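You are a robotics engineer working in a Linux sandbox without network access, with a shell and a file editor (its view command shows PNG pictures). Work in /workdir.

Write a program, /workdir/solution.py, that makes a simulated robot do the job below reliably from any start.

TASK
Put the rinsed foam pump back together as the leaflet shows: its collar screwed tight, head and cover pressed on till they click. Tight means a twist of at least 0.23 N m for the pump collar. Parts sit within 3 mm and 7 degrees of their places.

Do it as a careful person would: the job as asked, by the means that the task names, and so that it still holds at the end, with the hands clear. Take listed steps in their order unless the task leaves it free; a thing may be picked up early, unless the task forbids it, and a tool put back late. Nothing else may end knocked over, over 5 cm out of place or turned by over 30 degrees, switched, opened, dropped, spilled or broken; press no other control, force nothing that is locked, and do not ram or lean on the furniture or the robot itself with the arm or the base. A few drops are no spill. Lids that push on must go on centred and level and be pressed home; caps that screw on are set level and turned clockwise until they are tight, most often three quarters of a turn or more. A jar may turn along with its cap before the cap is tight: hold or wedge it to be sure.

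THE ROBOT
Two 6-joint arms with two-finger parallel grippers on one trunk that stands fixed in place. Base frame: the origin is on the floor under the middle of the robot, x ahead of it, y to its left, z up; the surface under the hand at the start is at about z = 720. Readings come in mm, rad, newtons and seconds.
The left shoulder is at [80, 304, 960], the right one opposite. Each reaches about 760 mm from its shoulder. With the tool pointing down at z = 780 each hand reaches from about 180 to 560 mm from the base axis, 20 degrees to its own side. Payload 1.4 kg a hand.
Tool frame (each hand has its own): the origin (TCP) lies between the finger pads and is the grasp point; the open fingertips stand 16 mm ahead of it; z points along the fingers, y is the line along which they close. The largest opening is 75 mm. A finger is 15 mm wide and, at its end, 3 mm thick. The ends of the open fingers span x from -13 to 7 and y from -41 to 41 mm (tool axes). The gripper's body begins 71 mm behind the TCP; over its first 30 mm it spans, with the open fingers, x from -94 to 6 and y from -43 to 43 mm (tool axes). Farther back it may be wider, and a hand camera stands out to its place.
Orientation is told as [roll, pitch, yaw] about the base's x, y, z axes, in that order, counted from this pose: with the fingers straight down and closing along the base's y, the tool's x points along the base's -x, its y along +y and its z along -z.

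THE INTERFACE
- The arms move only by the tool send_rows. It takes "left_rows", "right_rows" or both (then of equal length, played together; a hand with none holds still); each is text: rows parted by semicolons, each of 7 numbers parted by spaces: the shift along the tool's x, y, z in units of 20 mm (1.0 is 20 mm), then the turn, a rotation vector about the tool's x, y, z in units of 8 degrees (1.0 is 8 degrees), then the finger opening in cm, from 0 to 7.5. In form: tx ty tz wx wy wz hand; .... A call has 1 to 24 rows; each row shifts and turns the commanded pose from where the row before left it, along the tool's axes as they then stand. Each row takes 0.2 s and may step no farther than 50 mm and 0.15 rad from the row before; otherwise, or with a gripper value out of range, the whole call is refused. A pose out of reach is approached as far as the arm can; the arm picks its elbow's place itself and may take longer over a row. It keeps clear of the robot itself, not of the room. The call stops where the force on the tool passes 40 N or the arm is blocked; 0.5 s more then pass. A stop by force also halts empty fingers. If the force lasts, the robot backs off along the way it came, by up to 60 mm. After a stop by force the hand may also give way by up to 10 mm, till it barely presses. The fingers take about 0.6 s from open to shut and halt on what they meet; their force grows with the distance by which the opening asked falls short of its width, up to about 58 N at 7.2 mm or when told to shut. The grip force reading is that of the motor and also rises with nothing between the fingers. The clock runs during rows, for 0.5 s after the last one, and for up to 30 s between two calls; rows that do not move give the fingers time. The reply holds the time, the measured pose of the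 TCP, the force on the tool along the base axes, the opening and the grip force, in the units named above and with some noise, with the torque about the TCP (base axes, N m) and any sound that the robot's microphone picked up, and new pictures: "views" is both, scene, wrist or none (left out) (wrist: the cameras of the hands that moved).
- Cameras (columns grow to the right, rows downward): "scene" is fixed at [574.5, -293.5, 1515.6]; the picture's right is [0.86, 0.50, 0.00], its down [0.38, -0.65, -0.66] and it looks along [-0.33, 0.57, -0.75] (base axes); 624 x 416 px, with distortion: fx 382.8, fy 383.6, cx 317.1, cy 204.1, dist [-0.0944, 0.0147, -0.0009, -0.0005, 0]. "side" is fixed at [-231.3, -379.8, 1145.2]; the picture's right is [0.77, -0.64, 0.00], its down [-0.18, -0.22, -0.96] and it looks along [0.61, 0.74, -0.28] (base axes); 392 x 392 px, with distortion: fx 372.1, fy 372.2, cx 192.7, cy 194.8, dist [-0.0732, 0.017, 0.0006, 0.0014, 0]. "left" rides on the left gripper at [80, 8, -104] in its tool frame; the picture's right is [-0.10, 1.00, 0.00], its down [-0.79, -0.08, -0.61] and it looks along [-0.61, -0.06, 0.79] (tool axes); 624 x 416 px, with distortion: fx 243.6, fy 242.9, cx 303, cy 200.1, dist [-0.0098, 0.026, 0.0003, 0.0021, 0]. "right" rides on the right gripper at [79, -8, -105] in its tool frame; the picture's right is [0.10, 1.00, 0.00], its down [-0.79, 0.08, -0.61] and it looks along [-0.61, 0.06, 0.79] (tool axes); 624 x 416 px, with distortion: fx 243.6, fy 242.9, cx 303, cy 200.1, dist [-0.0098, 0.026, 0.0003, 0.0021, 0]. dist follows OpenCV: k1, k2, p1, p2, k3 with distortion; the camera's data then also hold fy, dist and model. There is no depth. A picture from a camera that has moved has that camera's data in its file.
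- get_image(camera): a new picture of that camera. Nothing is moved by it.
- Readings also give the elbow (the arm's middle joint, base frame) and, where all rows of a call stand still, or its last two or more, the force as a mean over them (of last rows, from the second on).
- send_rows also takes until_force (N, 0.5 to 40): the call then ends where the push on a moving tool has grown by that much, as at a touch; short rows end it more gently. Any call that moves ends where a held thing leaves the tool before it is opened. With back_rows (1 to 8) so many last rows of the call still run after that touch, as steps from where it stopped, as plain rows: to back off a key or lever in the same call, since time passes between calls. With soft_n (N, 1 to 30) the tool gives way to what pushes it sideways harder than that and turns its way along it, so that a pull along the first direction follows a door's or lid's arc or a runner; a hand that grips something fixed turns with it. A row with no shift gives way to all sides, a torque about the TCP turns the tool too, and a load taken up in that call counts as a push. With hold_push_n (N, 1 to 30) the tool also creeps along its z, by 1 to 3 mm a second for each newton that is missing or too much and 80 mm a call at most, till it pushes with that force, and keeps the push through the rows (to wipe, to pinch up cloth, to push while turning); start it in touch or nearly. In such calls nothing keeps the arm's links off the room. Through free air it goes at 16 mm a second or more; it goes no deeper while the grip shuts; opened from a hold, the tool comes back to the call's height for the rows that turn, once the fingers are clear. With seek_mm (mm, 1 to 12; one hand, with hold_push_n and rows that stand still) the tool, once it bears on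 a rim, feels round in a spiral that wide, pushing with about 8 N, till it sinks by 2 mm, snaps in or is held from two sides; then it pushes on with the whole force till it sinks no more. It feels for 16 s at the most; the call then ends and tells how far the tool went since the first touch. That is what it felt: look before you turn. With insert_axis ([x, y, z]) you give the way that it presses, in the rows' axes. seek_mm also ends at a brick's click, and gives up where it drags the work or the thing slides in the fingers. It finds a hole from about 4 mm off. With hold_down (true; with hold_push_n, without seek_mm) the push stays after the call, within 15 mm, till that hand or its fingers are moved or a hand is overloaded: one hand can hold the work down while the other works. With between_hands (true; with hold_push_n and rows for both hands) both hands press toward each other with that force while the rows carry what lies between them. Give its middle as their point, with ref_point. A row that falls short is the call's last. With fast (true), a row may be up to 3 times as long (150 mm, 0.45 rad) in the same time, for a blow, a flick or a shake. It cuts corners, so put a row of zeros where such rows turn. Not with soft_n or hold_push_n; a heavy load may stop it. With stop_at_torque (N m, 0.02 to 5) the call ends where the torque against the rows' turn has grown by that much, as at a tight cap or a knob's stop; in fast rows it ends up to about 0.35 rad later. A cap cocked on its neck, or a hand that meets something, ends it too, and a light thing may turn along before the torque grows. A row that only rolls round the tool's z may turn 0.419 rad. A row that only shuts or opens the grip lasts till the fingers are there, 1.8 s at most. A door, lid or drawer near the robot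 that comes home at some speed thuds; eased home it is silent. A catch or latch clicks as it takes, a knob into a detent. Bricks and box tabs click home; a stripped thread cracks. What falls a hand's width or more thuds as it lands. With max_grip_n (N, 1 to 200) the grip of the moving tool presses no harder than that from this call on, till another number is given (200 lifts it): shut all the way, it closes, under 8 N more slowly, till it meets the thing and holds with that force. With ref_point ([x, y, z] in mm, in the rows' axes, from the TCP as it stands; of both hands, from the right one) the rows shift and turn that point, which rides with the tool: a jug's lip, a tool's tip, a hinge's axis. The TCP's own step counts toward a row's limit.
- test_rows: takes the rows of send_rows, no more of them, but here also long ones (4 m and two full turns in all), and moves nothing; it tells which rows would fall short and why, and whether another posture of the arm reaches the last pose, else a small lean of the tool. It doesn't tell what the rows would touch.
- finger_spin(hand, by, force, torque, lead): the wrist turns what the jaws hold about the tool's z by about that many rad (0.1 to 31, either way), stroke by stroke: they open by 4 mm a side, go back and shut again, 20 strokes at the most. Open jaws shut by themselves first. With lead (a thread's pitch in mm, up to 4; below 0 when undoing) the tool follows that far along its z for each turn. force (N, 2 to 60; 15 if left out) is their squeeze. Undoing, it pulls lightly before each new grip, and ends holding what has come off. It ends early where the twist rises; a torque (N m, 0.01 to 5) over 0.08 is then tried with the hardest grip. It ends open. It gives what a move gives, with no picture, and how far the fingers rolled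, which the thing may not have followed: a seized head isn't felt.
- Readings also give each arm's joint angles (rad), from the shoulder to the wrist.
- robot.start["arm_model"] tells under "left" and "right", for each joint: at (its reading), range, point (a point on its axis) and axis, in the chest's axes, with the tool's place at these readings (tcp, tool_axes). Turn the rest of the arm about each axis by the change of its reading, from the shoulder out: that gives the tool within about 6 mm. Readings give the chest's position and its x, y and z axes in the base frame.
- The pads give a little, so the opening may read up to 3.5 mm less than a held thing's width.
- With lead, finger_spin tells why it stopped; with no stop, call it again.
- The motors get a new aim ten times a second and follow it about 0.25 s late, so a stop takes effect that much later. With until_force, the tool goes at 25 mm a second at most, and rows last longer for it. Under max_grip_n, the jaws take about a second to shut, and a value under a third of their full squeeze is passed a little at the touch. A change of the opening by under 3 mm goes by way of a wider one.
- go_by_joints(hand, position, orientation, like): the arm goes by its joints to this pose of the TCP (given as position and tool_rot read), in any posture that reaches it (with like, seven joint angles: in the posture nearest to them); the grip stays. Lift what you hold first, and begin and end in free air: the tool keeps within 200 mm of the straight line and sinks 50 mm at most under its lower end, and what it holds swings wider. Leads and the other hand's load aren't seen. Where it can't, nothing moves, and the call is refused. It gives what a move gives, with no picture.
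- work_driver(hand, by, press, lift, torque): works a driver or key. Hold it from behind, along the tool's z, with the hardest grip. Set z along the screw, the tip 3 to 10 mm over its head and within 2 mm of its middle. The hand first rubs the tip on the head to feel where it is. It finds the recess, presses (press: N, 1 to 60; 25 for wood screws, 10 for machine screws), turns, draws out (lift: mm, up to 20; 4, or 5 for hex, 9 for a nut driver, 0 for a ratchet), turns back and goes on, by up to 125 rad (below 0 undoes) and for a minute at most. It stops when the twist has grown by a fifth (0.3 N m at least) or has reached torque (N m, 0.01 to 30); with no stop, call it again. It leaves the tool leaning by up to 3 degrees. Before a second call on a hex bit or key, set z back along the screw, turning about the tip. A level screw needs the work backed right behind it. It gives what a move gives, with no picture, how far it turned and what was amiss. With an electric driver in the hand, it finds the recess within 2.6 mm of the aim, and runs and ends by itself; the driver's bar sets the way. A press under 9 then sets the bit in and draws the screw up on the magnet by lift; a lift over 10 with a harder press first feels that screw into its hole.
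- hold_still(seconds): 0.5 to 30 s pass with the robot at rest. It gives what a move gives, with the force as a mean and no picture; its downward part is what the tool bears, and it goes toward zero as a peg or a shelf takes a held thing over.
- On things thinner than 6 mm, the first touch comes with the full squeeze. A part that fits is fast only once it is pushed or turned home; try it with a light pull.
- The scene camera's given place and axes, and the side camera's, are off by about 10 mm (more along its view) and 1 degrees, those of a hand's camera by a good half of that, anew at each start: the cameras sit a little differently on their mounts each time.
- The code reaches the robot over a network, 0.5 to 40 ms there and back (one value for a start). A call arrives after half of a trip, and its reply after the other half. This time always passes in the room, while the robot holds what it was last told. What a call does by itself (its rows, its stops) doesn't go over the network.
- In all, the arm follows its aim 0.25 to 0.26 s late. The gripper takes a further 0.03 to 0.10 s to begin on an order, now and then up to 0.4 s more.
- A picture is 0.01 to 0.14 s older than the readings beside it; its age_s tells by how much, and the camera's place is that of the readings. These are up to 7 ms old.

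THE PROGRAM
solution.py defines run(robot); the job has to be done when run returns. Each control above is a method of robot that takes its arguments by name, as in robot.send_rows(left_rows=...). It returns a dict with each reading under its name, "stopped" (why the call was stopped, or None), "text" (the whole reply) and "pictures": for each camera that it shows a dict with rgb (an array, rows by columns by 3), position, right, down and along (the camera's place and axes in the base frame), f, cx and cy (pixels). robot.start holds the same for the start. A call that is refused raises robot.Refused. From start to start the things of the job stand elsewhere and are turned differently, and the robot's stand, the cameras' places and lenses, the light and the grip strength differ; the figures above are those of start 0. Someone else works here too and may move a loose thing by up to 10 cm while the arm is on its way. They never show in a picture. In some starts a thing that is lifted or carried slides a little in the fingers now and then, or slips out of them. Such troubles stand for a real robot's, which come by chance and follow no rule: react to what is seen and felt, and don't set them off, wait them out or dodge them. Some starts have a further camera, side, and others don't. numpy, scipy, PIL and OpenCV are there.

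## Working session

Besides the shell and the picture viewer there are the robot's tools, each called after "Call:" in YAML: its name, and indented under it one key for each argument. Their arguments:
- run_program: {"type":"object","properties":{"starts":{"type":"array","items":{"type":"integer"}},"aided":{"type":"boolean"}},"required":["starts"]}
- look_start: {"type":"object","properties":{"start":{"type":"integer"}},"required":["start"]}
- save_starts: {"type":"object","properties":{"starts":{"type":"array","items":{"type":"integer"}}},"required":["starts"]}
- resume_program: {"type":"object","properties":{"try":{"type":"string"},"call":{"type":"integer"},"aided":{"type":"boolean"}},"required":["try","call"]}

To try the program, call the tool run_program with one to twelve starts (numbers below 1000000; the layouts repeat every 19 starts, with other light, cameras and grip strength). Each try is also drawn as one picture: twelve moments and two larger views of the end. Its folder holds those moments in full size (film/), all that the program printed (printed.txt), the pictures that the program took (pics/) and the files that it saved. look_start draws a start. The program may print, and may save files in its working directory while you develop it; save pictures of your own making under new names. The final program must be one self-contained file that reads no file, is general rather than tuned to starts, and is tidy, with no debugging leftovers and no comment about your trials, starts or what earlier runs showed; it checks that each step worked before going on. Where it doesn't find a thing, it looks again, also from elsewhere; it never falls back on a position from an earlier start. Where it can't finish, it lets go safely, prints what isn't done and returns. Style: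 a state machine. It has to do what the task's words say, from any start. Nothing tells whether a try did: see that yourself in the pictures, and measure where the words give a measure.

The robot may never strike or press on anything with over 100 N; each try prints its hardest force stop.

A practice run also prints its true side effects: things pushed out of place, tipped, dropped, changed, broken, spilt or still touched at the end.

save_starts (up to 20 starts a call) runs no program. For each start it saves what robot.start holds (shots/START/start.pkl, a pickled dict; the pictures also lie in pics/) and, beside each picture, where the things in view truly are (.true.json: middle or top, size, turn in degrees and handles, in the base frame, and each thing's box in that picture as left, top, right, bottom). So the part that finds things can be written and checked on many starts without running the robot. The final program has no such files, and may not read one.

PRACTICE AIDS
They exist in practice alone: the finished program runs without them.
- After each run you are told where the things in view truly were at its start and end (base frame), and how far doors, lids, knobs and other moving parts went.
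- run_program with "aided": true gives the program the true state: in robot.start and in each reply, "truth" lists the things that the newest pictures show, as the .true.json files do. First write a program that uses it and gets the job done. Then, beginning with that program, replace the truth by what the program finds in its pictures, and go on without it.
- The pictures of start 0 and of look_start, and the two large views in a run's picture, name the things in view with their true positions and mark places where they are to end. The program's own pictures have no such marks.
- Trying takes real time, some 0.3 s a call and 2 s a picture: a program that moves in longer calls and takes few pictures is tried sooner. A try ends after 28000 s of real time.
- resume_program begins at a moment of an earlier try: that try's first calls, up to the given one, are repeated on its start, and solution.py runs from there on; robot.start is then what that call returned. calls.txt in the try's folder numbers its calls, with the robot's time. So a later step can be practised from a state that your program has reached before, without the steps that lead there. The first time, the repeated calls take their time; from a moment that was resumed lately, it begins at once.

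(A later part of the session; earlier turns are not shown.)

```bash
cd /workdir; cat dev/src/3_vision.py
```

```text
# ---------------------------------------------------------------- pictures

class Lens:
    def __init__(self, picture):
        self.focal = np.array([picture["f"], picture.get("fy", picture["f"])], float)
        self.centre = np.array([picture["cx"], picture["cy"]], float)
        self.bend = picture.get("dist", [0.0] * 5)

    def pixels(self, points):
        depth = np.maximum(points[..., 2], 0.3 * norm(points[..., :2]) + 1e-6)
        x, y = points[..., 0] / depth, points[..., 1] / depth
        r = x * x + y * y
        k1, k2, p1, p2, k3 = self.bend
        gain = 1 + r * (k1 + r * (k2 + r * k3))
        return np.stack([x * gain + 2 * p1 * x * y + p2 * (r + 2 * x * x),
                         y * gain + p1 * (r + 2 * y * y) + 2 * p2 * x * y], -1) * self.focal + self.centre

    def ray(self, pixel):
        ray = np.r_[(pixel - self.centre) / self.focal, 1.0]
        for _ in range(12):
            ray[:2] += 0.8 * (pixel - self.pixels(ray)) / self.focal
        return unit(ray)


def sample(image, pixels, outside=0.0):
    flat = pixels.reshape(-1, 2).astype(np.float32)
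    padded = np.vstack([flat, np.zeros((1024 - len(flat) % 1024, 2), np.float32)]).reshape(-1, 1024, 2)
    values = cv2.remap(image, padded, None, cv2.INTER_LINEAR, borderValue=outside)
    return values.ravel()[:len(flat)].reshape(pixels.shape[:-1])


def find_edges(image, pixels, normals, reach, signed=True):
    """Along each normal, the offset of the image's nearest steep fall, and its steepness."""
    steps = span(reach + 1.5, 0.5)
    lines = pixels[:, None] + steps[None, :, None] * normals[:, None]
    beside = 0.8 * normals[:, None, ::-1] * [1, -1]
    values = (2 * sample(image, lines) + sample(image, lines + beside) + sample(image, lines - beside)) / 4
    fall = values[:, :-2] - values[:, 2:]
    fall = (fall[:, :-2] + 2 * fall[:, 1:-1] + fall[:, 2:]) / 4
    fall = fall if signed else np.abs(fall)
    steps = steps[3:-3]
    before, here, after = fall[:, :-2], fall[:, 1:-1], fall[:, 2:]
    merit = np.where((here >= before) & (here >= after), here, 0) * np.exp(-0.5 * (steps / reach) ** 2)
    best = np.arange(len(pixels)), merit.argmax(1)
    offset = steps[best[1]] + 0.25 * (before - after)[best] / np.minimum((before - 2 * here + after)[best], -1e-6)
    found = merit[best] > 0
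    return offset * found, here[best] * found


def find_mount(picture, eye, axes, side, gap):
    """Corrects a hand camera's place in its tool frame by the outline of the fingers."""
    lens = Lens(picture)
    dark = -np.log(picture["rgb"].astype(np.float32).mean(2) + 20)
    points, tangents, hands = [], [], []
    for outline, way in zip(FINGER_OUTLINES, (-1, 1)):
        corners = (outline + [0, way * gap / 2, 0]) * [1, side, 1]
        for a, b in zip(corners, corners[1:]):
            count = int(np.clip(norm(b - a) / 3.5, 1, 14))
            points += [a + f * (b - a) for f in (np.arange(count) + 1.5) / (count + 2)]
            tangents += [unit(b - a)] * count
            hands += [-way * side] * count
    points, tangents, hands = np.array(points), np.array(tangents), np.array(hands)

    def outline_at(change):
        rot = axes @ turn(change[3:] / 100)
        pixels = lens.pixels((points - eye - change[:3]) @ rot)
        along = unit(lens.pixels((points + 0.1 * tangents - eye - change[:3]) @ rot) - pixels)
        return pixels, along[:, ::-1] * [1, -1] * hands[:, None]

    shifts = grid(span(14, 1.5), span(14, 1.5), span(24, 2)) @ axes.T
    pixels, normals = lens.pixels((points - eye - shifts[:, None]) @ axes), outline_at(np.zeros(6))[1]
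    soft = cv2.GaussianBlur(dark, (0, 0), 1.5)
    merit = np.minimum(sample(soft, pixels - 3 * normals) - sample(soft, pixels + 3 * normals), 0.6).mean(1)
    change = np.r_[shifts[merit.argmax()], 0, 0, 0]
    dark = -picture["rgb"].astype(np.float32).mean(2)
    for reach in (6, 4, 3, 2, 1.5):
        pixels, normals = outline_at(change)
        offset, steep = find_edges(dark, pixels, normals, reach)
        found = pixels + offset[:, None] * normals
        change = least_squares(
            lambda c: np.r_[((outline_at(c)[0] - found) * normals).sum(1) * (steep > 6), c[:3] / 30, c[3:] / 3],
            change, loss="cauchy", f_scale=0.15 * reach).x
    return eye + change[:3], axes @ turn(change[3:] / 100)


class View:
    """A picture of a hand's camera, with the robot's own parts masked out."""

    def __init__(self, picture, arm):
        self.lens, self.arm, self.joints = Lens(picture), arm, arm.joints()
        self.raw, self.channels = picture["rgb"], {}
        sparse = self.raw[::3, ::3].astype(np.float32)
        lit = sparse[sparse.min(2) >= np.percentile(sparse.min(2), 55)] + 1
        self.white = np.median(lit / lit.mean(1, keepdims=True), 0) * max(np.percentile(lit.mean(1), 25), 30)
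        self.place(np.zeros(3))
        self.mask()

    @property
    def rgb(self):
        return self.raw * np.float32(1 / self.white)

    def place(self, shift):
        """Places the camera by the arm's present calibration, and by shift beyond that."""
        tcp, rot = self.arm.true_pose(self.joints)
        self.shift, self.eye, self.axes = shift, tcp + rot @ self.arm.eye + shift, rot @ self.arm.eye_axes

    def mask(self):
        hidden = np.zeros(self.raw.shape[:2], np.uint8)
        ring = unit(grid(*[(-1, -0.4, 0.4, 1)] * 3))
        for balls in [own + np.r_[self.shift, 0] for own in self.arm.outline()[:3]] + self.arm.other.outline():
            balls = balls[(balls[:, :3] - self.eye) @ self.axes[:, 2] > 15]
            if len(balls):
                rim = self.project(balls[:, None, :3] + (balls[:, None, 3:] + 0.7) * ring).reshape(-1, 2)
                cv2.fillConvexPoly(hidden, cv2.convexHull(np.clip(rim, -3000, 3000).astype(np.int32)), 1)
        hidden[[0, -1]] = hidden[:, [0, -1]] = 1
        self.open = 1 - cv2.dilate(hidden, np.ones((5, 5), np.uint8)).astype(np.float32)

    def project(self, points):
        return self.lens.pixels((points - self.eye) @ self.axes)

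    def shows(self, points):
        return sample(self.open, self.project(points)) > 0.5

    def channel(self, tint, blur=0.0):
        key = None if tint is None else tuple(tint), blur
        if key not in self.channels:
            if blur:
                image = cv2.GaussianBlur(self.channel(tint), (0, 0), blur)
            elif tint is None:
                image = 8 * np.sqrt(np.maximum(cv2.cornerMinEigenVal(np.log(self.rgb.mean(2) + 0.3), 3), 0))
                image = cv2.GaussianBlur(np.minimum(image, 0.5), (0, 0), 1.0)
            else:
                image = self.rgb @ np.float32(tint)
            self.channels = {**dict(list(self.channels.items())[-2:]), key: image}
        return self.channels[key]

    def grain(self):
        """The direction of even faint edges, as the cosine and sine of twice their normal's angle."""
        if "grain" not in self.channels:
            soft = cv2.GaussianBlur(np.log(self.rgb.mean(2) + 0.3), (0, 0), 1.0)
            down, right = np.gradient(soft)
            power = right * right + down * down + 0.008 ** 2
            self.channels["grain"] = (right * right - down * down) / power, 2 * right * down / power
        return self.channels["grain"]

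    def normals(self, points, tangents, outward):
        """Pixels of edge points and their normals in the picture, outward where that is known."""
        pixels = self.project(points)
        normals = unit(self.project(points + 0.1 * tangents) - pixels)[:, ::-1] * [1, -1]
        inward = ((self.project(points + 0.1 * outward) - pixels) * normals).sum(1) < 0
        return pixels, np.where(inward[:, None], -normals, normals)

    def edges_of(self, body, others=()):
        axes, foot = frame(body.axis), body.at(0)
        points, tangents, outward = body.kind.edges((self.eye - foot) @ axes) @ axes.T
        keep = (foot[2] + points[:, 2] > body.floor) & ~self.arm.room.behind_holder(self.eye, foot + points)
        for other in others:
            if other is not body and not other.kind.clear:
                keep[keep] = ~self.covered(foot + points[keep], other)
        return foot + points[keep], tangents[keep], outward[keep]

    def covered(self, points, body):
        """Which points lie behind an opaque body."""
        axes, foot = frame(body.axis), body.at(0)
        sight = (self.eye - points) @ axes
        reach = np.arange(1.5, 160, 1.5)
        return body.kind.hit(body.kind.section, (points - foot) @ axes, unit(sight), reach)

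    def sets_off(self, body):
        """Whether a part stands out as its tint says. A pale one does so only against the table."""
        return not body.kind.pale or unit(body.middle - self.eye)[2] < -0.7


# ---------------------------------------------------------------- finding things

def match(views, edges_in, tint, contrast, shifts, most):
    """How well an outline fits the pictures at each shift: 1 for a clear edge all round in many views."""
    total, weight = np.zeros(len(shifts)), np.zeros(len(shifts))
    for view in views:
        points, tangents, outward = edges_in(view)
        chosen = np.nonzero(outward.any(1))[0]
        if len(chosen) < 4 or not view.shows(points[chosen[::len(chosen) // 3], None] + shifts[::11]).any():
            continue
        chosen = chosen[np.linspace(0, len(chosen) - 1, min(most, len(chosen))).astype(int)]
        normals = 1.6 * view.normals(points[chosen], tangents[chosen], outward[chosen])[1]
        pixels = view.project((points[chosen] + shifts[:, None]).astype(np.float32))
        image, seen = view.channel(tint, 1.0), sample(view.open, pixels)
        step = np.tanh((sample(image, pixels - normals) - sample(image, pixels + normals)) / contrast)
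        share = min(1.0, 300 / norm(points.mean(0) - view.eye)) ** 2
        total += share * (step * seen).mean(1)
        weight += share * seen.mean(1)
    return total / (weight + 0.3)


def merits_among(view, body, others, shifts, most=90):
    """How well a body fits one view at each shift, counting less where little of it can be seen."""
    points, tangents, outward = view.edges_of(body, others)
    faint = body.kind.faint
    chosen = np.nonzero(view.shows(points) & (outward.any(1) | faint))[0]
    if len(chosen) < 4:
        return np.zeros(len(shifts))
    chosen = chosen[np.linspace(0, len(chosen) - 1, min(most if faint else 50, len(chosen))).astype(int)]
    normals = view.normals(points[chosen], tangents[chosen], outward[chosen])[1]
    pixels = view.project((points[chosen] + shifts[:, None]).astype(np.float32))
    merit = 0.0
    if faint:
        (cosine, sine), (x, y) = view.grain(), normals.T
        merit = sample(cosine, pixels) * (x * x - y * y) + sample(sine, pixels) * 2 * x * y
    if view.sets_off(body):
        image, normals = view.channel(body.kind.tint, 1.0), 1.6 * normals * outward[chosen].any(1)[:, None]
        step = np.tanh((sample(image, pixels - normals) - sample(image, pixels + normals)) / body.kind.contrast)
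        merit = (merit + step) / (1 + 0.5 * faint)
    return (merit * sample(view.open, pixels)).sum(1) / (len(chosen) + 8)


def best_shift(views, body, shifts, most=60):
    """The body at the one of the shifts where it fits the views best, with its merit there as its score."""
    if body.kind.faint:
        merit = sum((merits_among(view, body, (), shifts, most) for view in views), 0 * shifts[:, 0]) / (len(views) + 0.1)
    else:
        merit = match(views, lambda view: view.edges_of(body), body.kind.tint, body.kind.contrast, shifts, most)
    return replace(body, middle=body.middle + shifts[merit.argmax()], score=merit.max())


def sightings(view, group, others, reach):
    """The few shifts at which a group of bodies fits a view best, their merits, and how firm each is.

    The last one stands for the group not being seen at all.
    """
    axes, steps = frame(unit(group[-1].middle - view.eye)), span(reach, 1)
    depths = span(reach, 6)
    shifts = grid(depths, steps, steps)[:, [1, 2, 0]] @ axes.T
    merits = sum(merits_among(view, body, others, shifts) for body in group).reshape(len(depths), -1)
    best = merits.max(0).astype(np.float32)
    peaks = np.nonzero(best == cv2.dilate(best.reshape(len(steps), -1), np.ones((5, 5))).ravel())[0]
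    peaks = peaks[np.argsort(-best[peaks])[:6]]
    firm = axes @ np.diag(1 / np.array([1.2, 1.2, 10]) ** 2) @ axes.T
    return (np.vstack([shifts[merits.argmax(0)[peaks] * len(best) + peaks], np.zeros(3)]), np.r_[best[peaks], 0.12],
            np.array([firm] * len(peaks) + [0 * firm]))


def likeliest(sighted, mixes, spreads):
    """The shifts that explain one of each set of sightings best, and the merits of those taken.

    Each set sees the sum of the unknown shifts that its row of mixes gives.
    """
    matrix, pull, cost = np.diag(1 / np.ravel(spreads) ** 2.0)[None], np.zeros((1, np.size(spreads))), np.zeros(1)
    for (shifts, merits, firm), mix in zip(sighted, mixes):
        seen, drawn = np.kron(mix, np.eye(3)), np.einsum("kij,kj->ki", firm, shifts)
        matrix = (matrix[:, None] + seen.T @ firm @ seen).reshape(-1, *matrix.shape[1:])
        pull = (pull[:, None] + drawn @ seen).reshape(-1, pull.shape[1])
        cost = (cost[:, None] + (drawn * shifts).sum(1) - 50 * merits).ravel()
    answers = np.linalg.solve(matrix, pull[..., None])[..., 0]
    best = (cost - (pull * answers).sum(1)).argmin()
    taken = np.unravel_index(best, [len(merits) for _, merits, _ in sighted])
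    return answers[best].reshape(-1, 3), np.array([merits[k] for (_, merits, _), k in zip(sighted, taken)])


def measure(view, body, reach, others):
    """Edge points of a body, the normals and pixels at which they are found, and their weights."""
    points, tangents, outward = view.edges_of(body, others)
    keep = view.shows(points) & (outward.any(1) | (reach < 2.2 and body.kind.tint is not None))
    outline = outward[keep].any(1)
    if outline.sum() < 4:
        return None
    pixels, normals = view.normals(points[keep], tangents[keep], outward[keep])
    offset, steep = find_edges(view.channel(body.kind.tint), pixels, normals, reach, view.sets_off(body))
    inner_offset, inner_steep = find_edges(view.channel(GREY), pixels, normals, reach, signed=False)
    usual = max(0.6 * np.percentile(steep[outline], 70), 0.25 * body.kind.contrast)
    weights = np.where(outline, np.clip(steep / usual, 0, 1), 0.4 * np.clip(inner_steep / 0.06, 0, 1)) ** 2
    found = pixels + np.where(outline, offset, inner_offset)[:, None] * normals
    return points[keep], normals, found, weights, outline


def fit(views, bodies, spreads, loose=(), reaches=(5, 3.5, 2.5, 1.5, 1.5)):
    """Moves bodies onto the edges in the views. The loose views' cameras shift too, and tilt about the last body.

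    spreads holds for each body how far its middle may be off in x, y and z, and its axis in rad
    (then, if that differs, its heading).
    Each body comes back with the share of its outline that was found as its score.
    """
    start, bodies = bodies, [replace(body) for body in bodies]
    pivot, tilts = start[-1].middle, np.zeros((len(loose), 3))
    stiff = 1 / np.concatenate([np.r_[s[:4], s[3], s[-1]] for s in spreads] + [(5, 5, 5, 0.03, 0.03, 1e-4)] * len(loose)) ** 2
    for reach in reaches:
        hits, counts = np.zeros(len(bodies)), np.zeros(len(bodies))
        matrix = np.diag(stiff)
        pull = stiff * np.concatenate(
            [np.r_[was.middle - now.middle, np.cross(now.axis, was.axis)] for was, now in zip(start, bodies)]
            + [-np.r_[view.shift, tilt] for view, tilt in zip(loose, tilts)])
        slopes, misses, weights = [np.zeros((0, len(stiff)))], [np.zeros(0)], [np.zeros(0)]
        for (k, body), view in product(enumerate(bodies), views):
            edges = measure(view, body, reach, bodies)
            if edges is None:
                continue
            points, normals, found, weight, outline = edges
            pixels = view.project(points)
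            gain = np.stack([((view.project(points + 0.1 * e) - pixels) * normals).sum(1) * 10 for e in np.eye(3)], 1)
            slope = np.zeros((len(points), len(stiff)))
            slope[:, 6 * k:6 * k + 6] = np.c_[gain, np.cross(points - body.middle, gain)]
            if view in loose:
                column = 6 * (len(bodies) + loose.index(view))
                slope[:, column:column + 6] = -np.c_[gain, np.cross(points - pivot, gain)]
            miss = ((found - pixels) * normals).sum(1)
            slopes, misses, weights = slopes + [slope], misses + [miss], weights + [weight]
            hits[k] += ((np.abs(miss) < 1.0) & (weight > 0.25) & outline).sum()
            counts[k] += outline.sum()
        slopes, misses, weights = np.vstack(slopes), np.concatenate(misses), np.concatenate(weights)
        change = np.zeros(len(stiff))
        for _ in range(4):
            trust = weights / (1 + ((misses - slopes @ change) / (0.3 * reach)) ** 2)
            change = np.linalg.solve(matrix + slopes.T @ (slopes * trust[:, None]), pull + slopes.T @ (trust * misses))
        for k, body in enumerate(bodies):
            body.middle = body.middle + change[6 * k:6 * k + 3]
            body.axis = turn(change[6 * k + 3:6 * k + 6]) @ body.axis
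            body.score = hits[k] / (counts[k] + 3)
        for view, tilt, step in zip(loose, tilts, change[6 * len(bodies):].reshape(-1, 6)):
            tilt += step[3:]
            view.place(view.shift + step[:3])
            view.eye, view.axes = pivot + turn(tilt) @ (view.eye - pivot), turn(tilt) @ view.axes
    return bodies


def as_laid_out(kind, xy):
    """A part the way it is put ready: upright, and the pin in its holder."""
    return standing(kind, xy, HOLDER_PLATE, HOLDER_RAIL + 2) if kind is PIN else standing(kind, xy)


def colour_masks(view):
    red, green, blue = np.moveaxis(view.rgb, 2, 0)
    light = red + green + blue + 0.25
    warm, leaf = (red - green) / light, (green - blue) / light
    return {PISTON: (green - np.maximum(red, blue)) / light > 0.06,
            COLLAR: (leaf > 0.14) & (green > 0.66 * red),
            MESH: (warm + leaf > 0.2) & (green < 0.62 * red) & (leaf > 0.06),
            PIN: (warm > 0.13) & (leaf < 0.04)}


def coloured_parts(view):
    """The standing, strongly coloured parts in a single picture whose camera may be well off."""
    found = []
    for kind, mask in colour_masks(view).items():
        _, _, stats, centres = cv2.connectedComponentsWithStats((mask & (view.open > 0.5)).astype(np.uint8))
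        for area, centre in zip(stats[1:, 4], centres[1:]):
            ray = view.axes @ view.lens.ray(centre)
            if area < 8 or ray[2] > -0.3:
                continue
            body = as_laid_out(kind, (0, 0))
            level = body.middle[2] + (10 if kind is PIN else 0)
            distance = (level - view.eye[2]) / ray[2]
            size = area * (distance / view.lens.focal[0]) ** 2 * (ray @ view.axes[:, 2]) ** 3
            if 0.5 < size / (np.pi * kind.radius ** 2) < 4:
                body.middle[:2] = (view.eye + distance * ray)[:2]
                body = best_shift([view], body, grid(span(10, 1), span(10, 1), [0]))
                body, = fit([view], [body], [(10, 10, 10, 0.01)], reaches=(2.5, 1.5, 1.5))
                if body.score > 0.55:
                    found.append(body)
    return found


def bearing(view, body):
    return view, body.kind, body.middle, view.project(body.middle)


def adjust(arms, bearings):
    """Fits the arms' errors so that all bearings of a standing part meet in one place."""
    kinds = list(dict.fromkeys(kind for _, kind, _, _ in bearings))
    heights = [as_laid_out(kind, (0, 0)).middle[2] for kind in kinds]
    places = [np.median([middle[:2] for _, k, middle, _ in bearings if k is kind], 0) for kind in kinds]
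    groups = [[b for b in bearings if b[0].arm is arm] for arm in arms]

    def misses(x):
        middles = np.c_[x[30:].reshape(-1, 2), heights]
        out = []
        for arm, error, group in zip(arms, x[:30].reshape(2, 15), groups):
            out.append(0.3 * error / ERROR_SPREAD)
            if group:
                tcp, rot = arm.true_pose(np.array([b[0].joints for b in group]), error)
                sight = middles[[kinds.index(b[1]) for b in group]] - tcp - rot @ arm.eye
                pixels = group[0][0].lens.pixels((sight[:, None] @ rot @ arm.eye_axes)[:, 0])
                out.append((pixels - [b[3] for b in group]).ravel())
        return np.concatenate(out)

    x = np.concatenate([arm.error for arm in arms] + places)
    for loss, scale in (("soft_l1", 3.0), ("cauchy", 1.0)):
        x = least_squares(misses, x, loss=loss, f_scale=scale).x
    for arm, error in zip(arms, x[:30].reshape(2, 15)):
        arm.error = error
    return dict(zip(kinds, x[30:].reshape(-1, 2)))


def agreeing(bearings, within):
    """For each kind, the largest group of bearings that point to about one place."""
    kept = []
    for kind in dict.fromkeys(b[1] for b in bearings):
        own = [b for b in bearings if b[1] is kind]
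        places = np.array([b[2][:2] for b in own])
        near = norm(places[:, None] - places) < within
        kept += [b for b, close in zip(own, near[near.sum(1).argmax()]) if close and near.sum(1).max() > 1]
    return kept
```

```bash
cd /workdir; cat dev/src/4_room.py
```

```text
# ---------------------------------------------------------------- the room

def block(origin, axes, low, high):
    low, high = np.array(low, float), np.array(high, float)
    return origin + axes @ (low + high) / 2, axes, (high - low) / 2


class Room:
    """The parts on the table, and named lists of boxes for all else that the arms must keep clear of.

    While a part is missing, the table counts as higher by clutter, the height of that part. Each
    time that a part is not where it seemed to be, it is noted in missed with that place.
    """

    def __init__(self, chest):
        self.parts, self.clutter, self.missed = {}, 0.0, []
        self.blocks = {"robot": [block(chest, np.eye(3), low, high) for low, high in (
            ((-300, -430, -400), (167, 430, -88)), ((-300, -75, -90), (-10, 75, 900)),
            ((0, 240, -90), (122, 360, 40)), ((0, -360, -90), (122, -240, 40)))]}

    def distance(self, points, without=()):
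        """From each point to the nearest thing, up to 90 mm."""
        flat = points.reshape(-1, 3)
        nearest = np.full(len(flat), 90.0) if "table" in without else np.minimum(flat[:, 2] - TABLE - self.clutter, 90)
        x, y, z = np.ascontiguousarray(flat.T)

        def within(middle, reach):
            return np.nonzero((z < middle[2] + reach[2]) & (np.abs(x - middle[0]) < reach[0])
                              & (np.abs(y - middle[1]) < reach[1]))[0]

        for name, blocks in self.blocks.items():
            for middle, axes, half in blocks if name not in without else ():
                near = within(middle, np.abs(axes) @ half + 90)
                out = np.abs(axes.T @ (flat[near] - middle).T) - half[:, None]
                nearest[near] = np.minimum(nearest[near], norm(np.maximum(out, 0).T) + np.minimum(out.max(0), 0))
        for kind, body in self.parts.items():
            if kind not in without:
                near = within(body.middle, np.abs(body.axis) * kind.height / 2 + kind.radius + 90)
                nearest[near] = np.minimum(nearest[near], body.distance(flat[near]))
        return nearest.reshape(points.shape[:-1])

    def in_sight(self, eyes, points, without=()):
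        """Whether nothing known stands between eyes and points."""
        way = eyes - points
        reach = np.minimum(np.arange(12, 200, 5.0), norm(way)[..., None])
        lines = np.broadcast_to(points, way.shape)[..., None, :] + reach[..., None] * unit(way)[..., None, :]
        return self.distance(lines, (*without, "table")).min(-1) > 1

    def behind_holder(self, eye, points):
        hidden = np.zeros(len(points), bool)
        for middle, axes, half in self.blocks.get("holder", ())[2:]:
            start, way = (eye - middle) @ axes, (points - eye) @ axes + 1e-9
            near, far = (-np.sign(way) * half - start) / way, (np.sign(way) * half - start) / way
            hidden |= (near.max(1) < np.minimum(far.min(1), 1)) & (far.min(1) > 0)
        return hidden

    def is_free(self, point, kind):
        """Whether a point is outside all things but the given part, and not in or over an upright one."""
        point = np.r_[point[:2], max(point[2], TABLE + HOLDER_PLATE + 3)]
        inside = [norm(point[:2] - other.middle[:2]) < other.kind.radius + 2
                  for other in self.parts.values() if other.kind is not kind and abs(other.axis[2]) > 0.94]
        return not any(inside) and self.distance(point, (kind, "table", *["holder"] * (kind is PIN))) > 0.5

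    def has_room_for(self, body):
        if body.upright and body.kind is not PIN and self.distance(body.at(3.5), (body.kind, "table")) < 3:
            return False
        return all(self.is_free(body.at(share * body.kind.height), body.kind) for share in (0.4, 0.6, 0.85))


WORK_AREA = (160, -190), (630, 530)


def around(xy, reach):
    return np.maximum(xy[:2] - reach, WORK_AREA[0]), np.minimum(xy[:2] + reach, WORK_AREA[1])


def spots(views, kind, region, level=None):
    """Places where most views show a patch like the part, on the table or at a level over it, the likeliest first."""
    (x0, y0), (x1, y1) = region
    xs, ys = np.arange(x0, x1, 3.0), np.arange(y0, y1, 3.0)
    points = grid(xs, ys, [TABLE + (level or min(kind.radius, kind.height / 2) + 3)]).reshape(len(xs), len(ys), 3)
    total, weight = 0.0, 0.5
    for view in views:
        pixels = view.project(points)
        seen = sample(view.open, pixels) * np.minimum(1, 300 / norm(points - view.eye)).astype(np.float32) ** 2
        image = sample(view.channel(kind.tint, 1.0), pixels) * seen
        fine, wide = (cv2.GaussianBlur(image, (0, 0), s) / (cv2.GaussianBlur(seen, (0, 0), s) + 1e-3)
                      for s in (kind.radius / 8, 4 + kind.radius / 2.5))
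        total, weight = total + seen * np.tanh((fine - wide) / (2 * kind.contrast)), weight + seen
    merit = cv2.GaussianBlur(total / weight, (0, 0), kind.radius / 6)
    while merit.max() > 0:
        xy = points.reshape(-1, 3)[merit.argmax(), :2]
        merit[norm(points[..., :2] - xy) < 12 + kind.radius / 2] = -1
        yield xy


def other_ways(kind, xy):
    """A part lying or upside down, with the bulk of its outline over xy."""
    for slope, level in kind.rests():
        for heading in circle(24) if slope < 2.9 else [] if kind is SPRING else [0.0]:
            axis = np.array([np.sin(slope) * np.cos(heading), np.sin(slope) * np.sin(heading), np.cos(slope)])
            yield Body(kind, np.r_[xy - kind.bulk * axis[:2], TABLE + level], axis)


def nearest_views(views, room, body, count=6):
    ends = np.array([body.at(0), body.middle, body.at(body.kind.height)])
    ends[:, 2] = np.maximum(ends[:, 2], TABLE + 8)
    views = [view for view in views if view.shows(ends).any()]
    if not views:
        return views
    clear = room.in_sight(np.array([view.eye for view in views])[:, None], ends, (body.kind,))
    shown = (clear & [view.shows(ends) for view in views]).sum(1)
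    order = np.argsort([norm(view.eye - body.middle) for view in views] - 150 * shown)
    return [views[k] for k in order[:count] if shown[k]]


def refine(views, body):
    """A rough find, fitted to the views and scored anew."""
    spread = (6, 6, 0.7, 0.0002) if abs(body.axis[2]) > 0.99 else (6, 6, 2.5, 0.15 if len(views) > 1 else 0.02, 0.15)
    body, = fit(views, [body], [spread], reaches=(3.5, 2.5, 1.5, 1.5))
    return best_shift(views, body, np.zeros((1, 3)))


def locate(view, body, reach):
    """A body found anew in one picture, up to reach mm from where it is believed to be."""
    (moved,), _ = likeliest([sightings(view, [body], (), reach)], [(1,)], [(reach / 2, reach / 2, 2.5)])
    return refine([view], replace(body, middle=body.middle + moved))


def reconcile(views, body):
    """A find fitted to each view by itself, since their cameras may be some mm apart from where they seem."""
    each = [locate(view, body, 9) for view in views]
    return Body(body.kind, np.mean([seen.middle for seen in each], 0), unit(sum(seen.axis for seen in each)),
                body.floor, np.mean([seen.score for seen in each]))


def standing_ways(room, kind, xy):
    """A part upright at xy: the way it is put ready and, close to the holder, on its plate."""
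    by_holder = kind is not PIN and any(norm(np.maximum(np.abs((np.r_[xy, TABLE] - middle) @ axes) - half, 0)) < 12
                                        for middle, axes, half in room.blocks.get("holder", ()))
    return [as_laid_out(kind, xy)] + [standing(kind, xy, HOLDER_PLATE)] * by_holder


def scan(views, room, kind, region):
    """Rough places of a large upright part, the likeliest first."""
    (x0, y0), (x1, y1) = region
    found = []
    for xy in grid(np.arange(x0 + 35, x1 + 35, 70), np.arange(y0 + 35, y1 + 35, 70)):
        near = nearest_views(views, room, standing(kind, xy), 4)
        found.append(best_shift(near, standing(kind, xy), grid(span(36, 3.6), span(36, 3.6), [0]), 36))
    return [body.middle[:2] for body in sorted(found, key=lambda body: -body.score)]


def search(views, room, kind, region, expected=None):
    """The best find of a part in a region of the table, or None. Less will do where it is expected."""
    def free(places, count):
        places = (xy for xy in places if room.is_free(np.r_[xy, TABLE + kind.radius], kind))
        return [(xy, nearest_views(views, room, standing(kind, xy))) for xy in islice(places, count)]

    patches, found = free(spots(views, kind, region), 10), []
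    shifts = grid(span(18, 2), span(18, 2), [0])
    for xy, near in [] if kind is BARREL else free(scan(views, room, kind, region), 6) if kind.pale else patches:
        found += filter(room.has_room_for, [best_shift(near, body, shifts) for body in standing_ways(room, kind, xy)])
    if max((body.score for body in found), default=0) < (0.55 if kind.pale else 0.7):
        shifts = grid(span(15, 2.5), span(15, 2.5), [0])
        for xy, near in patches[:4]:
            found += filter(room.has_room_for, [best_shift(near[:4], body, shifts) for body in other_ways(kind, xy)])
    found = [body for body in found if sum(k is kind and norm(body.middle - at) < 12 for k, at in room.missed) < 3]
    found.sort(key=lambda body: body.score)
    found = found[-3:] + list({round(body.axis[2], 2): body for body in found[:-3]}.values())
    best, merit = None, -np.inf
    for body in found:
        near = nearest_views(views, room, body)
        body = refine(near, body)
        apart = reconcile(near, body) if len(views) == len(near) == 2 else body
        if apart.score + 0.06 * body.upright > merit:
            best, merit = max(body, apart, key=lambda body: body.score), apart.score + 0.06 * body.upright
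    if best is None:
        return None
    least = ({BOTTLE: 0.4, HEAD: 0.44} if best.upright else {SPRING: 0.58, COVER: 0.55, HEAD: 0.44}).get(kind, 0.48)
    if expected is not None and norm(best.middle - expected) < 15:
        least = 0.42 if kind.pale else 0.38
    return best if best.score > least else None


def search_neck(views, kind, foot, region):
    """The upright bottle, found by the barrel or the collar that sits on its neck, or None."""
    floor, shifts = BOTTLE.height * (kind is BARREL), grid(span(14, 2), span(14, 2), [0])
    found = [refine([view], best_shift([view], standing(kind, xy, foot, floor), shifts))
             for view in views[-2:] for xy in islice(spots([view], kind, region, BOTTLE.height + 6), 3)]
    best = max(found, key=lambda body: body.score, default=None)
    return replace(standing(BOTTLE, best.middle), score=best.score) if best and best.score > 0.48 else None


def search_askew(views, seated, pump):
    """The likeliest way in which a part leans in or on the pump's mouth, given how it should sit."""
    shifts, found = grid(span(7.5, 2.5), span(7.5, 2.5), span(6, 2)), []
    for slope, heading, high in grid((0.2, 0.4, 0.6, 0.8), circle(12), (6, 20)):
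        axis = about(2, heading) @ about(1, slope) @ UP
        body = Body(seated.kind, seated.at(high) + axis * seated.kind.height / 2, axis)
        merits = sum(merits_among(view, body, pump, shifts) for view in views)
        found.append(replace(body, middle=body.middle + shifts[merits.argmax()], score=merits.max()))
    return max(found, key=lambda body: body.score)


def outline_of(corners, step):
    """Edge points, tangents and outward ways of a flat polygon."""
    corners = np.array(corners, float)
    found = []
    for a, b in zip(corners, np.roll(corners, -1, 0)):
        along = unit(b - a)
        away = a - corners.mean(0)
        count = max(1, int(norm(b - a) / step))
        found += [(a + f * (b - a), along, unit(away - along * (away @ along))) for f in (np.arange(count) + 0.5) / count]
    return np.array(found).transpose(1, 0, 2)


def best_placing(views, outlines, placings, shifts):
    """Merit, origin and axes at which outlines, each with its tint, fit the views best."""
    best = -np.inf, None, None
    for origin, axes in placings:
        merit = 0
        for edges, tint in outlines:
            placed = edges @ axes.T + np.array([origin, np.zeros(3), np.zeros(3)])[:, None]
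            merit = merit + match(views, lambda _: placed, tint, 0.15, shifts, 40)
        if merit.max() > best[0]:
            best = merit.max(), origin + shifts[merit.argmax()], axes
    return best


def cage_top():
    """The outlines of the white top of the holder's cage and of the hole in it, in the holder's axes."""
    hole = outline_of([120, 0, 84] + 8.5 * about(2, circle(20))[:, :, 0], 9) * np.array([1, 1, -1])[:, None, None]
    return [(outline_of([(91, -22, 84), (149, -22, 84), (149, 22, 84), (91, 22, 84)], 4), GREY), (hole, GREY)]


def align(view, holder, point):
    """Shifts a view's camera so that it sees the holder's cage where the map has it, if point is beside that."""
    middle, axes, _ = holder[4]
    if norm((point - middle)[:2]) > 60:
        return
    found = origin = middle - axes @ [120, 0, 81]
    for steps in (span(13, 1), span(1.2, 0.3)):
        merit, found, _ = best_placing([view], cage_top(), [(found, axes)], grid(steps, steps, steps))
    trace("align", merit, origin - found)
    if merit - (norm(origin - found) / 25) ** 2 > 0.95:
        view.place(view.shift + origin - found)
        view.mask()


def find_holder(views, pin):
    """The holder's plate, its rail with the pin in the middle, and the cage at its end."""
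    views = sorted(views, key=lambda view: norm(view.eye - pin.middle))[:7]
    outlines = [(outline_of([(-71, -30, 5), (158, -30, 5), (158, 30, 5), (-71, 30, 5)], 10), GREY), cage_top()[0]]
    origin = np.r_[pin.middle[:2], TABLE]
    axes = best_placing(views, outlines, [(origin, about(2, a)) for a in circle(150)], grid([-2, 2], [-2, 2], [0]))[2]
    axes = best_placing(views, outlines, [(origin, axes @ about(2, a)) for a in span(0.04, 0.008)], np.zeros((1, 3)))[2]
    return [block(origin, axes, low, high) for low, high in (
        ((-71, -30, -9), (158, 30, HOLDER_PLATE)), ((-65, -12, 0), (69, 12, HOLDER_RAIL)),
        ((91, -22, 0), (96, 22, 84)), ((144, -22, 0), (149, 22, 84)), ((91, -22, 78), (149, 22, 84)),
        ((91, -22, 0), (149, 22, 12)))]


def find_leaflet(views):
    """The leaflet on its stand, found by the yellow disc on it and then by its edges."""
    slope = about(1, -1.1)
    middle = slope @ [46, -126, 0]
    disc = outline_of(middle + 31 * about(2, circle(30))[:, :, 0] @ slope.T, 20), COLLAR.tint
    sheet = outline_of(np.array([(0, 210, 0), (0, -210, 0), (120, -210, 0), (120, 210, 0)]) @ slope.T, 12), GREY
    places = [(np.r_[xy, TABLE], np.eye(3)) for xy in grid(np.arange(450, 680, 60), np.arange(0, 420, 60))]
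    origin = best_placing(views, [disc], places, grid(span(30, 4), span(30, 4), [0]))[1]
    places = [(origin + middle - about(2, a) @ middle, about(2, a)) for a in span(0.15, 0.015)]
    _, origin, axes = best_placing(views, [disc, sheet], places, grid(span(8, 2), span(8, 2), [0]))
    return [block(origin, axes @ slope, (-5, -214, -150), (302, 214, 4))]


def find_housings(views, rightmost):
    """The row of tall filter housings on the right, and all that stands beyond it."""
    region = (180, -330), (600, min(-90, rightmost - 40))
    shifts = grid(span(18, 2), span(18, 2), [0])
    found = [best_shift(views, standing(HOUSING, xy), shifts) for xy in islice(spots(views, HOUSING, region), 10)]
    best = max(found, key=lambda body: body.score + 0.002 * body.middle[1])
    edge = best.middle[1] + HOUSING.radius + 6
    return [block(np.zeros(3), np.eye(3), (150, -900, 0), (best.middle[0] + 230, edge, TABLE + HOUSING.height + 4)),
            block(np.zeros(3), np.eye(3), (480, -900, 0), (900, edge - 90, 1100))]


def find_wall(views):
    """The wall on the left, found by the dark gap along the table's edge."""
    ys = np.arange(380, 640, 2.0)
    points = grid(ys, np.arange(240, 460, 8.0), [TABLE])[:, [1, 0, 2]].reshape(len(ys), -1, 3)
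    total, weight = 0.0, 1e-3
    for view in views:
        pixels = view.project(points)
        seen = sample(view.open, pixels) * (300 / norm(points - view.eye)) ** 4
        total, weight = total + seen * sample(view.channel(GREY), pixels), weight + seen
    light = total / weight
    dip = np.median(np.minimum(light[:-16], light[16:]) - light[8:-8], 1)
    return [block(np.zeros(3), np.eye(3), (0, ys[8 + dip.argmax()] - 3, 0), (900, 900, 1500))]
```

```bash
cd /workdir; cat dev/src/5_arm.py
```

```text
# ---------------------------------------------------------------- the arms

class Link:
    """The robot and its latest reply."""

    def __init__(self, robot):
        self.robot, self.reply, self.snaps = robot, robot.start, 0

    def send(self, **arguments):
        try:
            self.reply = self.robot.send_rows(**arguments)
        except self.robot.Refused as refusal:
            raise Setback(f"a motion was refused: {refusal}") from None
        self.snaps += any(line.startswith("heard") and ("snap" in line or "click" in line)
                          for line in self.reply["text"].splitlines())

    def look(self, *arms):
        self.send(views="wrist", **{arm.name + "_rows": arm.row(np.zeros(3), np.zeros(3)) for arm in arms})
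        return [View(self.reply["pictures"][arm.name], arm) for arm in arms]


class Arm:
    """One arm: its readings, its calibration, what it holds (in tool axes) and its motions."""

    def __init__(self, link, room, name):
        self.link, self.room, self.name = link, room, name
        self.side = 1 if name == "left" else -1
        self.base = np.array(link.reply["chest position"]) + [60, 300 * self.side, 0]
        self.parked = self.base + [200, 20 * self.side, 40], facing(0.1 * self.side)
        self.other, self.load, self.held_gap, self.barred, self.trail = None, [], 0.0, [], []
        self.error, self.offset = np.zeros(15), np.zeros(3)
        self.opening = min(75.0, self.gap)
        picture = link.reply["pictures"][name]
        tcp, rot = self.reading()
        axes = np.array([picture["right"], picture["down"], picture["along"]]).T
        self.eye, self.eye_axes = find_mount(picture, rot.T @ (picture["position"] - tcp), rot.T @ axes,
                                             self.side, self.gap)

    def read(self, what):
        return np.array(self.link.reply[self.name + "_" + what], float)

    @property
    def gap(self):
        return max(float(self.read("finger_gap")), 0.0)

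    def reading(self):
        return self.read("position"), Rotation.from_euler("xyz", self.read("tool_rot")).as_matrix() @ DOWN

    def joints(self):
        return inverse(self.base, *self.reading())

    def true_pose(self, q, error=None):
        error = self.error if error is None else error
        tcp, rot, _ = forward(self.base, q + joint_error(error, q))
        return tcp + error[9:12] + rot @ error[12:], rot

    def pose(self):
        return self.true_pose(self.joints())

    def solve(self, tcp, rot):
        """The joint readings at which the tool truly has this pose."""
        q = inverse(self.base, tcp - self.error[9:12] - rot @ self.error[12:], rot)
        return q - joint_error(self.error, q - joint_error(self.error, q))

    def held(self):
        return [body.moved(*self.pose()) for body in self.load]

    def take(self, bodies):
        tcp, rot = self.pose()
        self.load, self.held_gap = [body.moved(-rot.T @ tcp, rot.T) for body in bodies], self.gap

    def faces(self, point):
        """Whether a point is well in view of the hand's camera."""
        tcp, rot = self.pose()
        sight = (point - tcp - rot @ self.eye) @ rot @ self.eye_axes
        return norm(sight) < 290 and unit(sight)[2] > 0.7

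    def outline(self):
        """The arm as it stands, in groups of balls whose convex hulls cover it."""
        q = self.joints()
        links = link_balls(forward(self.base, q + joint_error(self.error, q))[2])
        return [carried(balls, *self.pose()) for balls in hand_balls(self.gap)] + [links[2:8], links[7:]]

    def balls(self, q, gap=None, load=()):
        """The arm at some joints, as balls with the margin that each piece needs."""
        finger, thumb, palm, camera = hand_balls(self.gap if gap is None else gap)
        hand = np.vstack([finger, thumb, palm + [0, 0, 0, 4], camera + [0, 0, 0, 5]] + [body.balls() for body in load])
        links = link_balls(forward(self.base, q + joint_error(self.error, q))[2]) + [0, 0, 0, 8]
        return np.concatenate([links, carried(hand, *self.true_pose(q))], -2)

    def clearance(self, q, gap=None, load=(), without=(), beside=None, low=False):
        """The room left round the arm at each row of joints, and to the balls beside, if given.

        With low, being close to the table does not count as long as it is not touched.
        """
        free = np.full(len(q), -100.0)
        good = joint_room(q) > 0.03
        if good.any():
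            balls = self.balls(q[good], gap, load)[:, 2:]
            space = self.room.distance(balls[..., :3], (*without, "table") if low else without)
            space = np.where(balls[..., 2] - balls[..., 3] < TABLE, np.minimum(space, balls[..., 2] - TABLE), space)
            upper = balls[:, :1, :3] - self.base
            hand = balls[:, 5:, :3] - self.base
            share = np.clip((hand * upper).sum(-1, keepdims=True) / LINKS[0] ** 2, 0, 1)
            space[:, 5:] = np.minimum(space[:, 5:], norm(hand - share * upper) - 46)
            for k in range(0, len(balls), 32) if beside is not None else ():
                apart = (cdist(balls[k:k + 32, :, :3].reshape(-1, 3), beside[:, :3]) - beside[:, 3]).min(1)
                space[k:k + 32] = np.minimum(space[k:k + 32], apart.reshape(-1, space.shape[1]))
            free[good] = (space - balls[..., 3]).min(1)
        return free

    def shuns(self, q):
        """For each row of joints, how often the arm has failed to get to about there."""
        return (np.abs(q[..., None, :] - np.reshape(self.barred, (-1, 6))).max(-1) < 0.15).sum(-1)

    def row(self, shift, rotation):
        return " ".join(f"{v:.4f}" for v in (*shift / 20, *np.degrees(rotation) / 8, self.opening / 10))

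    def play(self, tcps, rots, **options):
        """Runs through read poses. False where a stop that the options asked for ended it early."""
        tcp, rot = self.reading()
        rows = []
        for next_tcp, next_rot in zip(tcps, rots):
            shift, rotation = rot.T @ (next_tcp - tcp), turn_vector(rot.T @ next_rot)
            count = 1 + int(max(norm(shift) / 48, norm(rotation) / 0.147))
            rows += [self.row(turn(-k / count * rotation) @ shift / count, rotation / count) for k in range(count)]
            tcp, rot = next_tcp, next_rot
        for first in range(0, len(rows), 24):
            self.link.send(**{self.name + "_rows": ";".join(rows[first:first + 24])}, **options)
            if self.load and not self.holds():
                raise Setback(f"the {self.load[0].kind.name} left the fingers")
            if "out of reach" in self.link.reply["text"]:
                self.barred.append(inverse(self.base, tcp, rot))
                raise Setback(f"the {self.name} arm could not get there")
            if self.link.reply["stopped"]:
                if "until_force" in options or "stop_at_torque" in options:
                    return False
                raise Setback(self.link.reply["stopped"])
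        return True

    def holds(self):
        return self.gap > max(0.6 * self.held_gap - 0.5, 0.6)

    @staticmethod
    def eased(steps):
        share = np.linspace(0, 1, 2 + int(1.5 * steps))[1:, None]
        return share * share * (3 - 2 * share)

    def line(self, tcp, rot=None, step=20, **options):
        """Goes straight to a pose. Each call also makes up for what the last one fell short."""
        q = self.solve(tcp, self.pose()[1] if rot is None else rot)
        if joint_room(q) < -0.05:
            raise Setback(f"a pose is out of the {self.name} arm's reach")
        (start, start_rot), (end, end_rot, _) = self.reading(), forward(self.base, q)
        rotation = turn_vector(start_rot.T @ end_rot)
        share = self.eased(max(norm(end - start) / step, norm(rotation) / min(0.13, step / 100)))
        return self.play(start + share * (end - start), start_rot @ turn(share * rotation), **options)

    def settle(self, tcp, rot, within=1.2):
        """Makes up for sag and friction, but does not go on pushing against something."""
        rest = self.read("ft_force")
        for _ in range(3):
            if norm(self.pose()[0] - tcp) < within or norm(self.read("ft_force") - rest) > 7:
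                break
            self.line(tcp, rot, step=8)

    def nudge(self, shift):
        """A small shift in a single row, which scatters less than a longer motion does."""
        tcp, rot = self.reading()
        self.play([tcp + rot @ self.pose()[1].T @ shift], [rot])

    def twist(self, angle):
        """Turns the hand about the plumb line through what it pinches."""
        tcp, rot = self.pose()
        rotation = rot.T @ (angle * UP)
        pinch = np.array([0, 0, PINCH_DEPTH])
        self.link.send(**{self.name + "_rows": self.row(pinch - turn(rotation) @ pinch, rotation)})

    def swing(self, goal):
        """Goes to some joints with all of them turning evenly."""
        start = self.joints()
        self.trail = self.trail[-7:] + [start]
        tcps, rots, _ = forward(self.base, start + np.linspace(0, 1, 21)[:, None] * (goal - start))
        turns = norm(turn_vector(rots[1:] @ rots[:-1].transpose(0, 2, 1)))
        steps = 20 * max(norm(np.diff(tcps, axis=0)).max() / (25 if self.load else 40), turns.max() / 0.14)
        self.play(*forward(self.base, start + self.eased(steps) * (goal - start))[:2])

    def travel(self, tcp, rot):
        """Goes to a pose by a way that keeps clear of everything."""
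        goal = self.solve(tcp, rot)
        if np.abs(goal - self.joints()).max() > 0.015:
            for q in self.route(self.joints(), goal):
                self.swing(q)

    def route(self, start, goal):
        """Joints to pass from start to goal: the cheapest way through a web whose legs are checked as needed."""
        beside = self.other.balls(self.other.joints(), load=self.other.load)
        ends = np.array([start, goal])
        end_free, end_tcps = self.clearance(ends, None, self.load, (), beside), self.true_pose(ends)[0]
        if end_free[1] < min(-6, end_free[0]):
            self.barred.append(goal)
            raise Setback(f"there is no room for the {self.name} arm where it should go")
        near = np.vstack([self.ways_out(q) for q in ends])
        spread = np.random.default_rng(len(self.barred)).normal(0, 0.35, (8,) + near.shape)
        nodes = np.vstack([near, *(near + spread), *self.trail])
        nodes = np.vstack([ends, nodes[self.clearance(nodes, None, self.load, (), beside) > 2]])
        costs, checked = cdist(nodes, nodes, "chebyshev") + 0.15, set()
        while len(checked) < 900:
            before = dijkstra(costs, indices=1, return_predecessors=True)[1]
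            path = [0]
            while path[-1] != 1 and path[-1] >= 0:
                path.append(before[path[-1]])
            if path[-1] < 0:
                break
            legs = [leg for leg in zip(path, path[1:]) if frozenset(leg) not in checked]
            if not legs:
                return nodes[path[1:]]
            for a, b in legs:
                way = np.linspace(nodes[a], nodes[b], 3 + int(costs[a, b] / 0.05))
                wanted = np.minimum(20, (end_free + 0.3 * norm(self.true_pose(way)[0][:, None] - end_tcps)).min(1) - 1)
                free = self.clearance(way, None, self.load, (), beside)
                blocked = ((free - np.minimum(wanted, 0.5 * wanted)).min() < -1 or free[1:-1].min() < -50
                           or self.shuns(way[cdist(way, ends, "chebyshev").min(1) > 0.3]).any())
                costs[a, b] = costs[b, a] = np.inf if blocked else costs[a, b] + 0.3 * max((wanted - free).max(), 0)
                checked.add(frozenset((a, b)))
        self.barred.append(goal)
        raise ShutIn(f"the {self.name} arm has no clear way")

    def ways_out(self, q):
        """Joints to pass on leaving q: above it, behind it, and drawn in toward the shoulder."""
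        tcp, rot = self.true_pose(q)
        drawn_in = np.array([q[0], -0.15, 0.2, -0.2, 0.0, q[5]])
        back = tcp + np.array([30 * UP, 70 * UP, 140 * UP, -50 * rot[:, 2], -90 * rot[:, 2] + 30 * UP,
                               90 * unit((self.base - tcp) * [1, 1, 0]) + 30 * UP])
        return np.vstack([self.solve(back, np.array([rot] * len(back))), (q + drawn_in) / 2, drawn_in])

    def park(self):
        """Goes out of the way. Where the other arm shuts it in, that one goes first."""
        try:
            self.travel(*self.parked)
        except ShutIn:
            self.other.travel(*self.other.parked)
            self.travel(*self.parked)

    def grip(self, opening, squeeze=None):
        self.opening = float(np.clip(opening, 0, 75))
        options = {"max_grip_n": squeeze} if squeeze else {}
        self.link.send(**{self.name + "_rows": self.row(np.zeros(3), np.zeros(3))}, **options)

    def close_on(self, width, squeeze):
        """Shuts the fingers on a part, by short steps on a slim one so as not to strike it."""
        stages = np.arange(width + 1, self.gap - 3, 3.2)[3::-1]
        if width < 14 and len(stages):
            rows = ";".join(f"0 0 0 0 0 0 {opening / 10:.2f}" for opening in stages)
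            self.link.send(**{self.name + "_rows": rows}, max_grip_n=squeeze)
        self.grip(0, squeeze)
```

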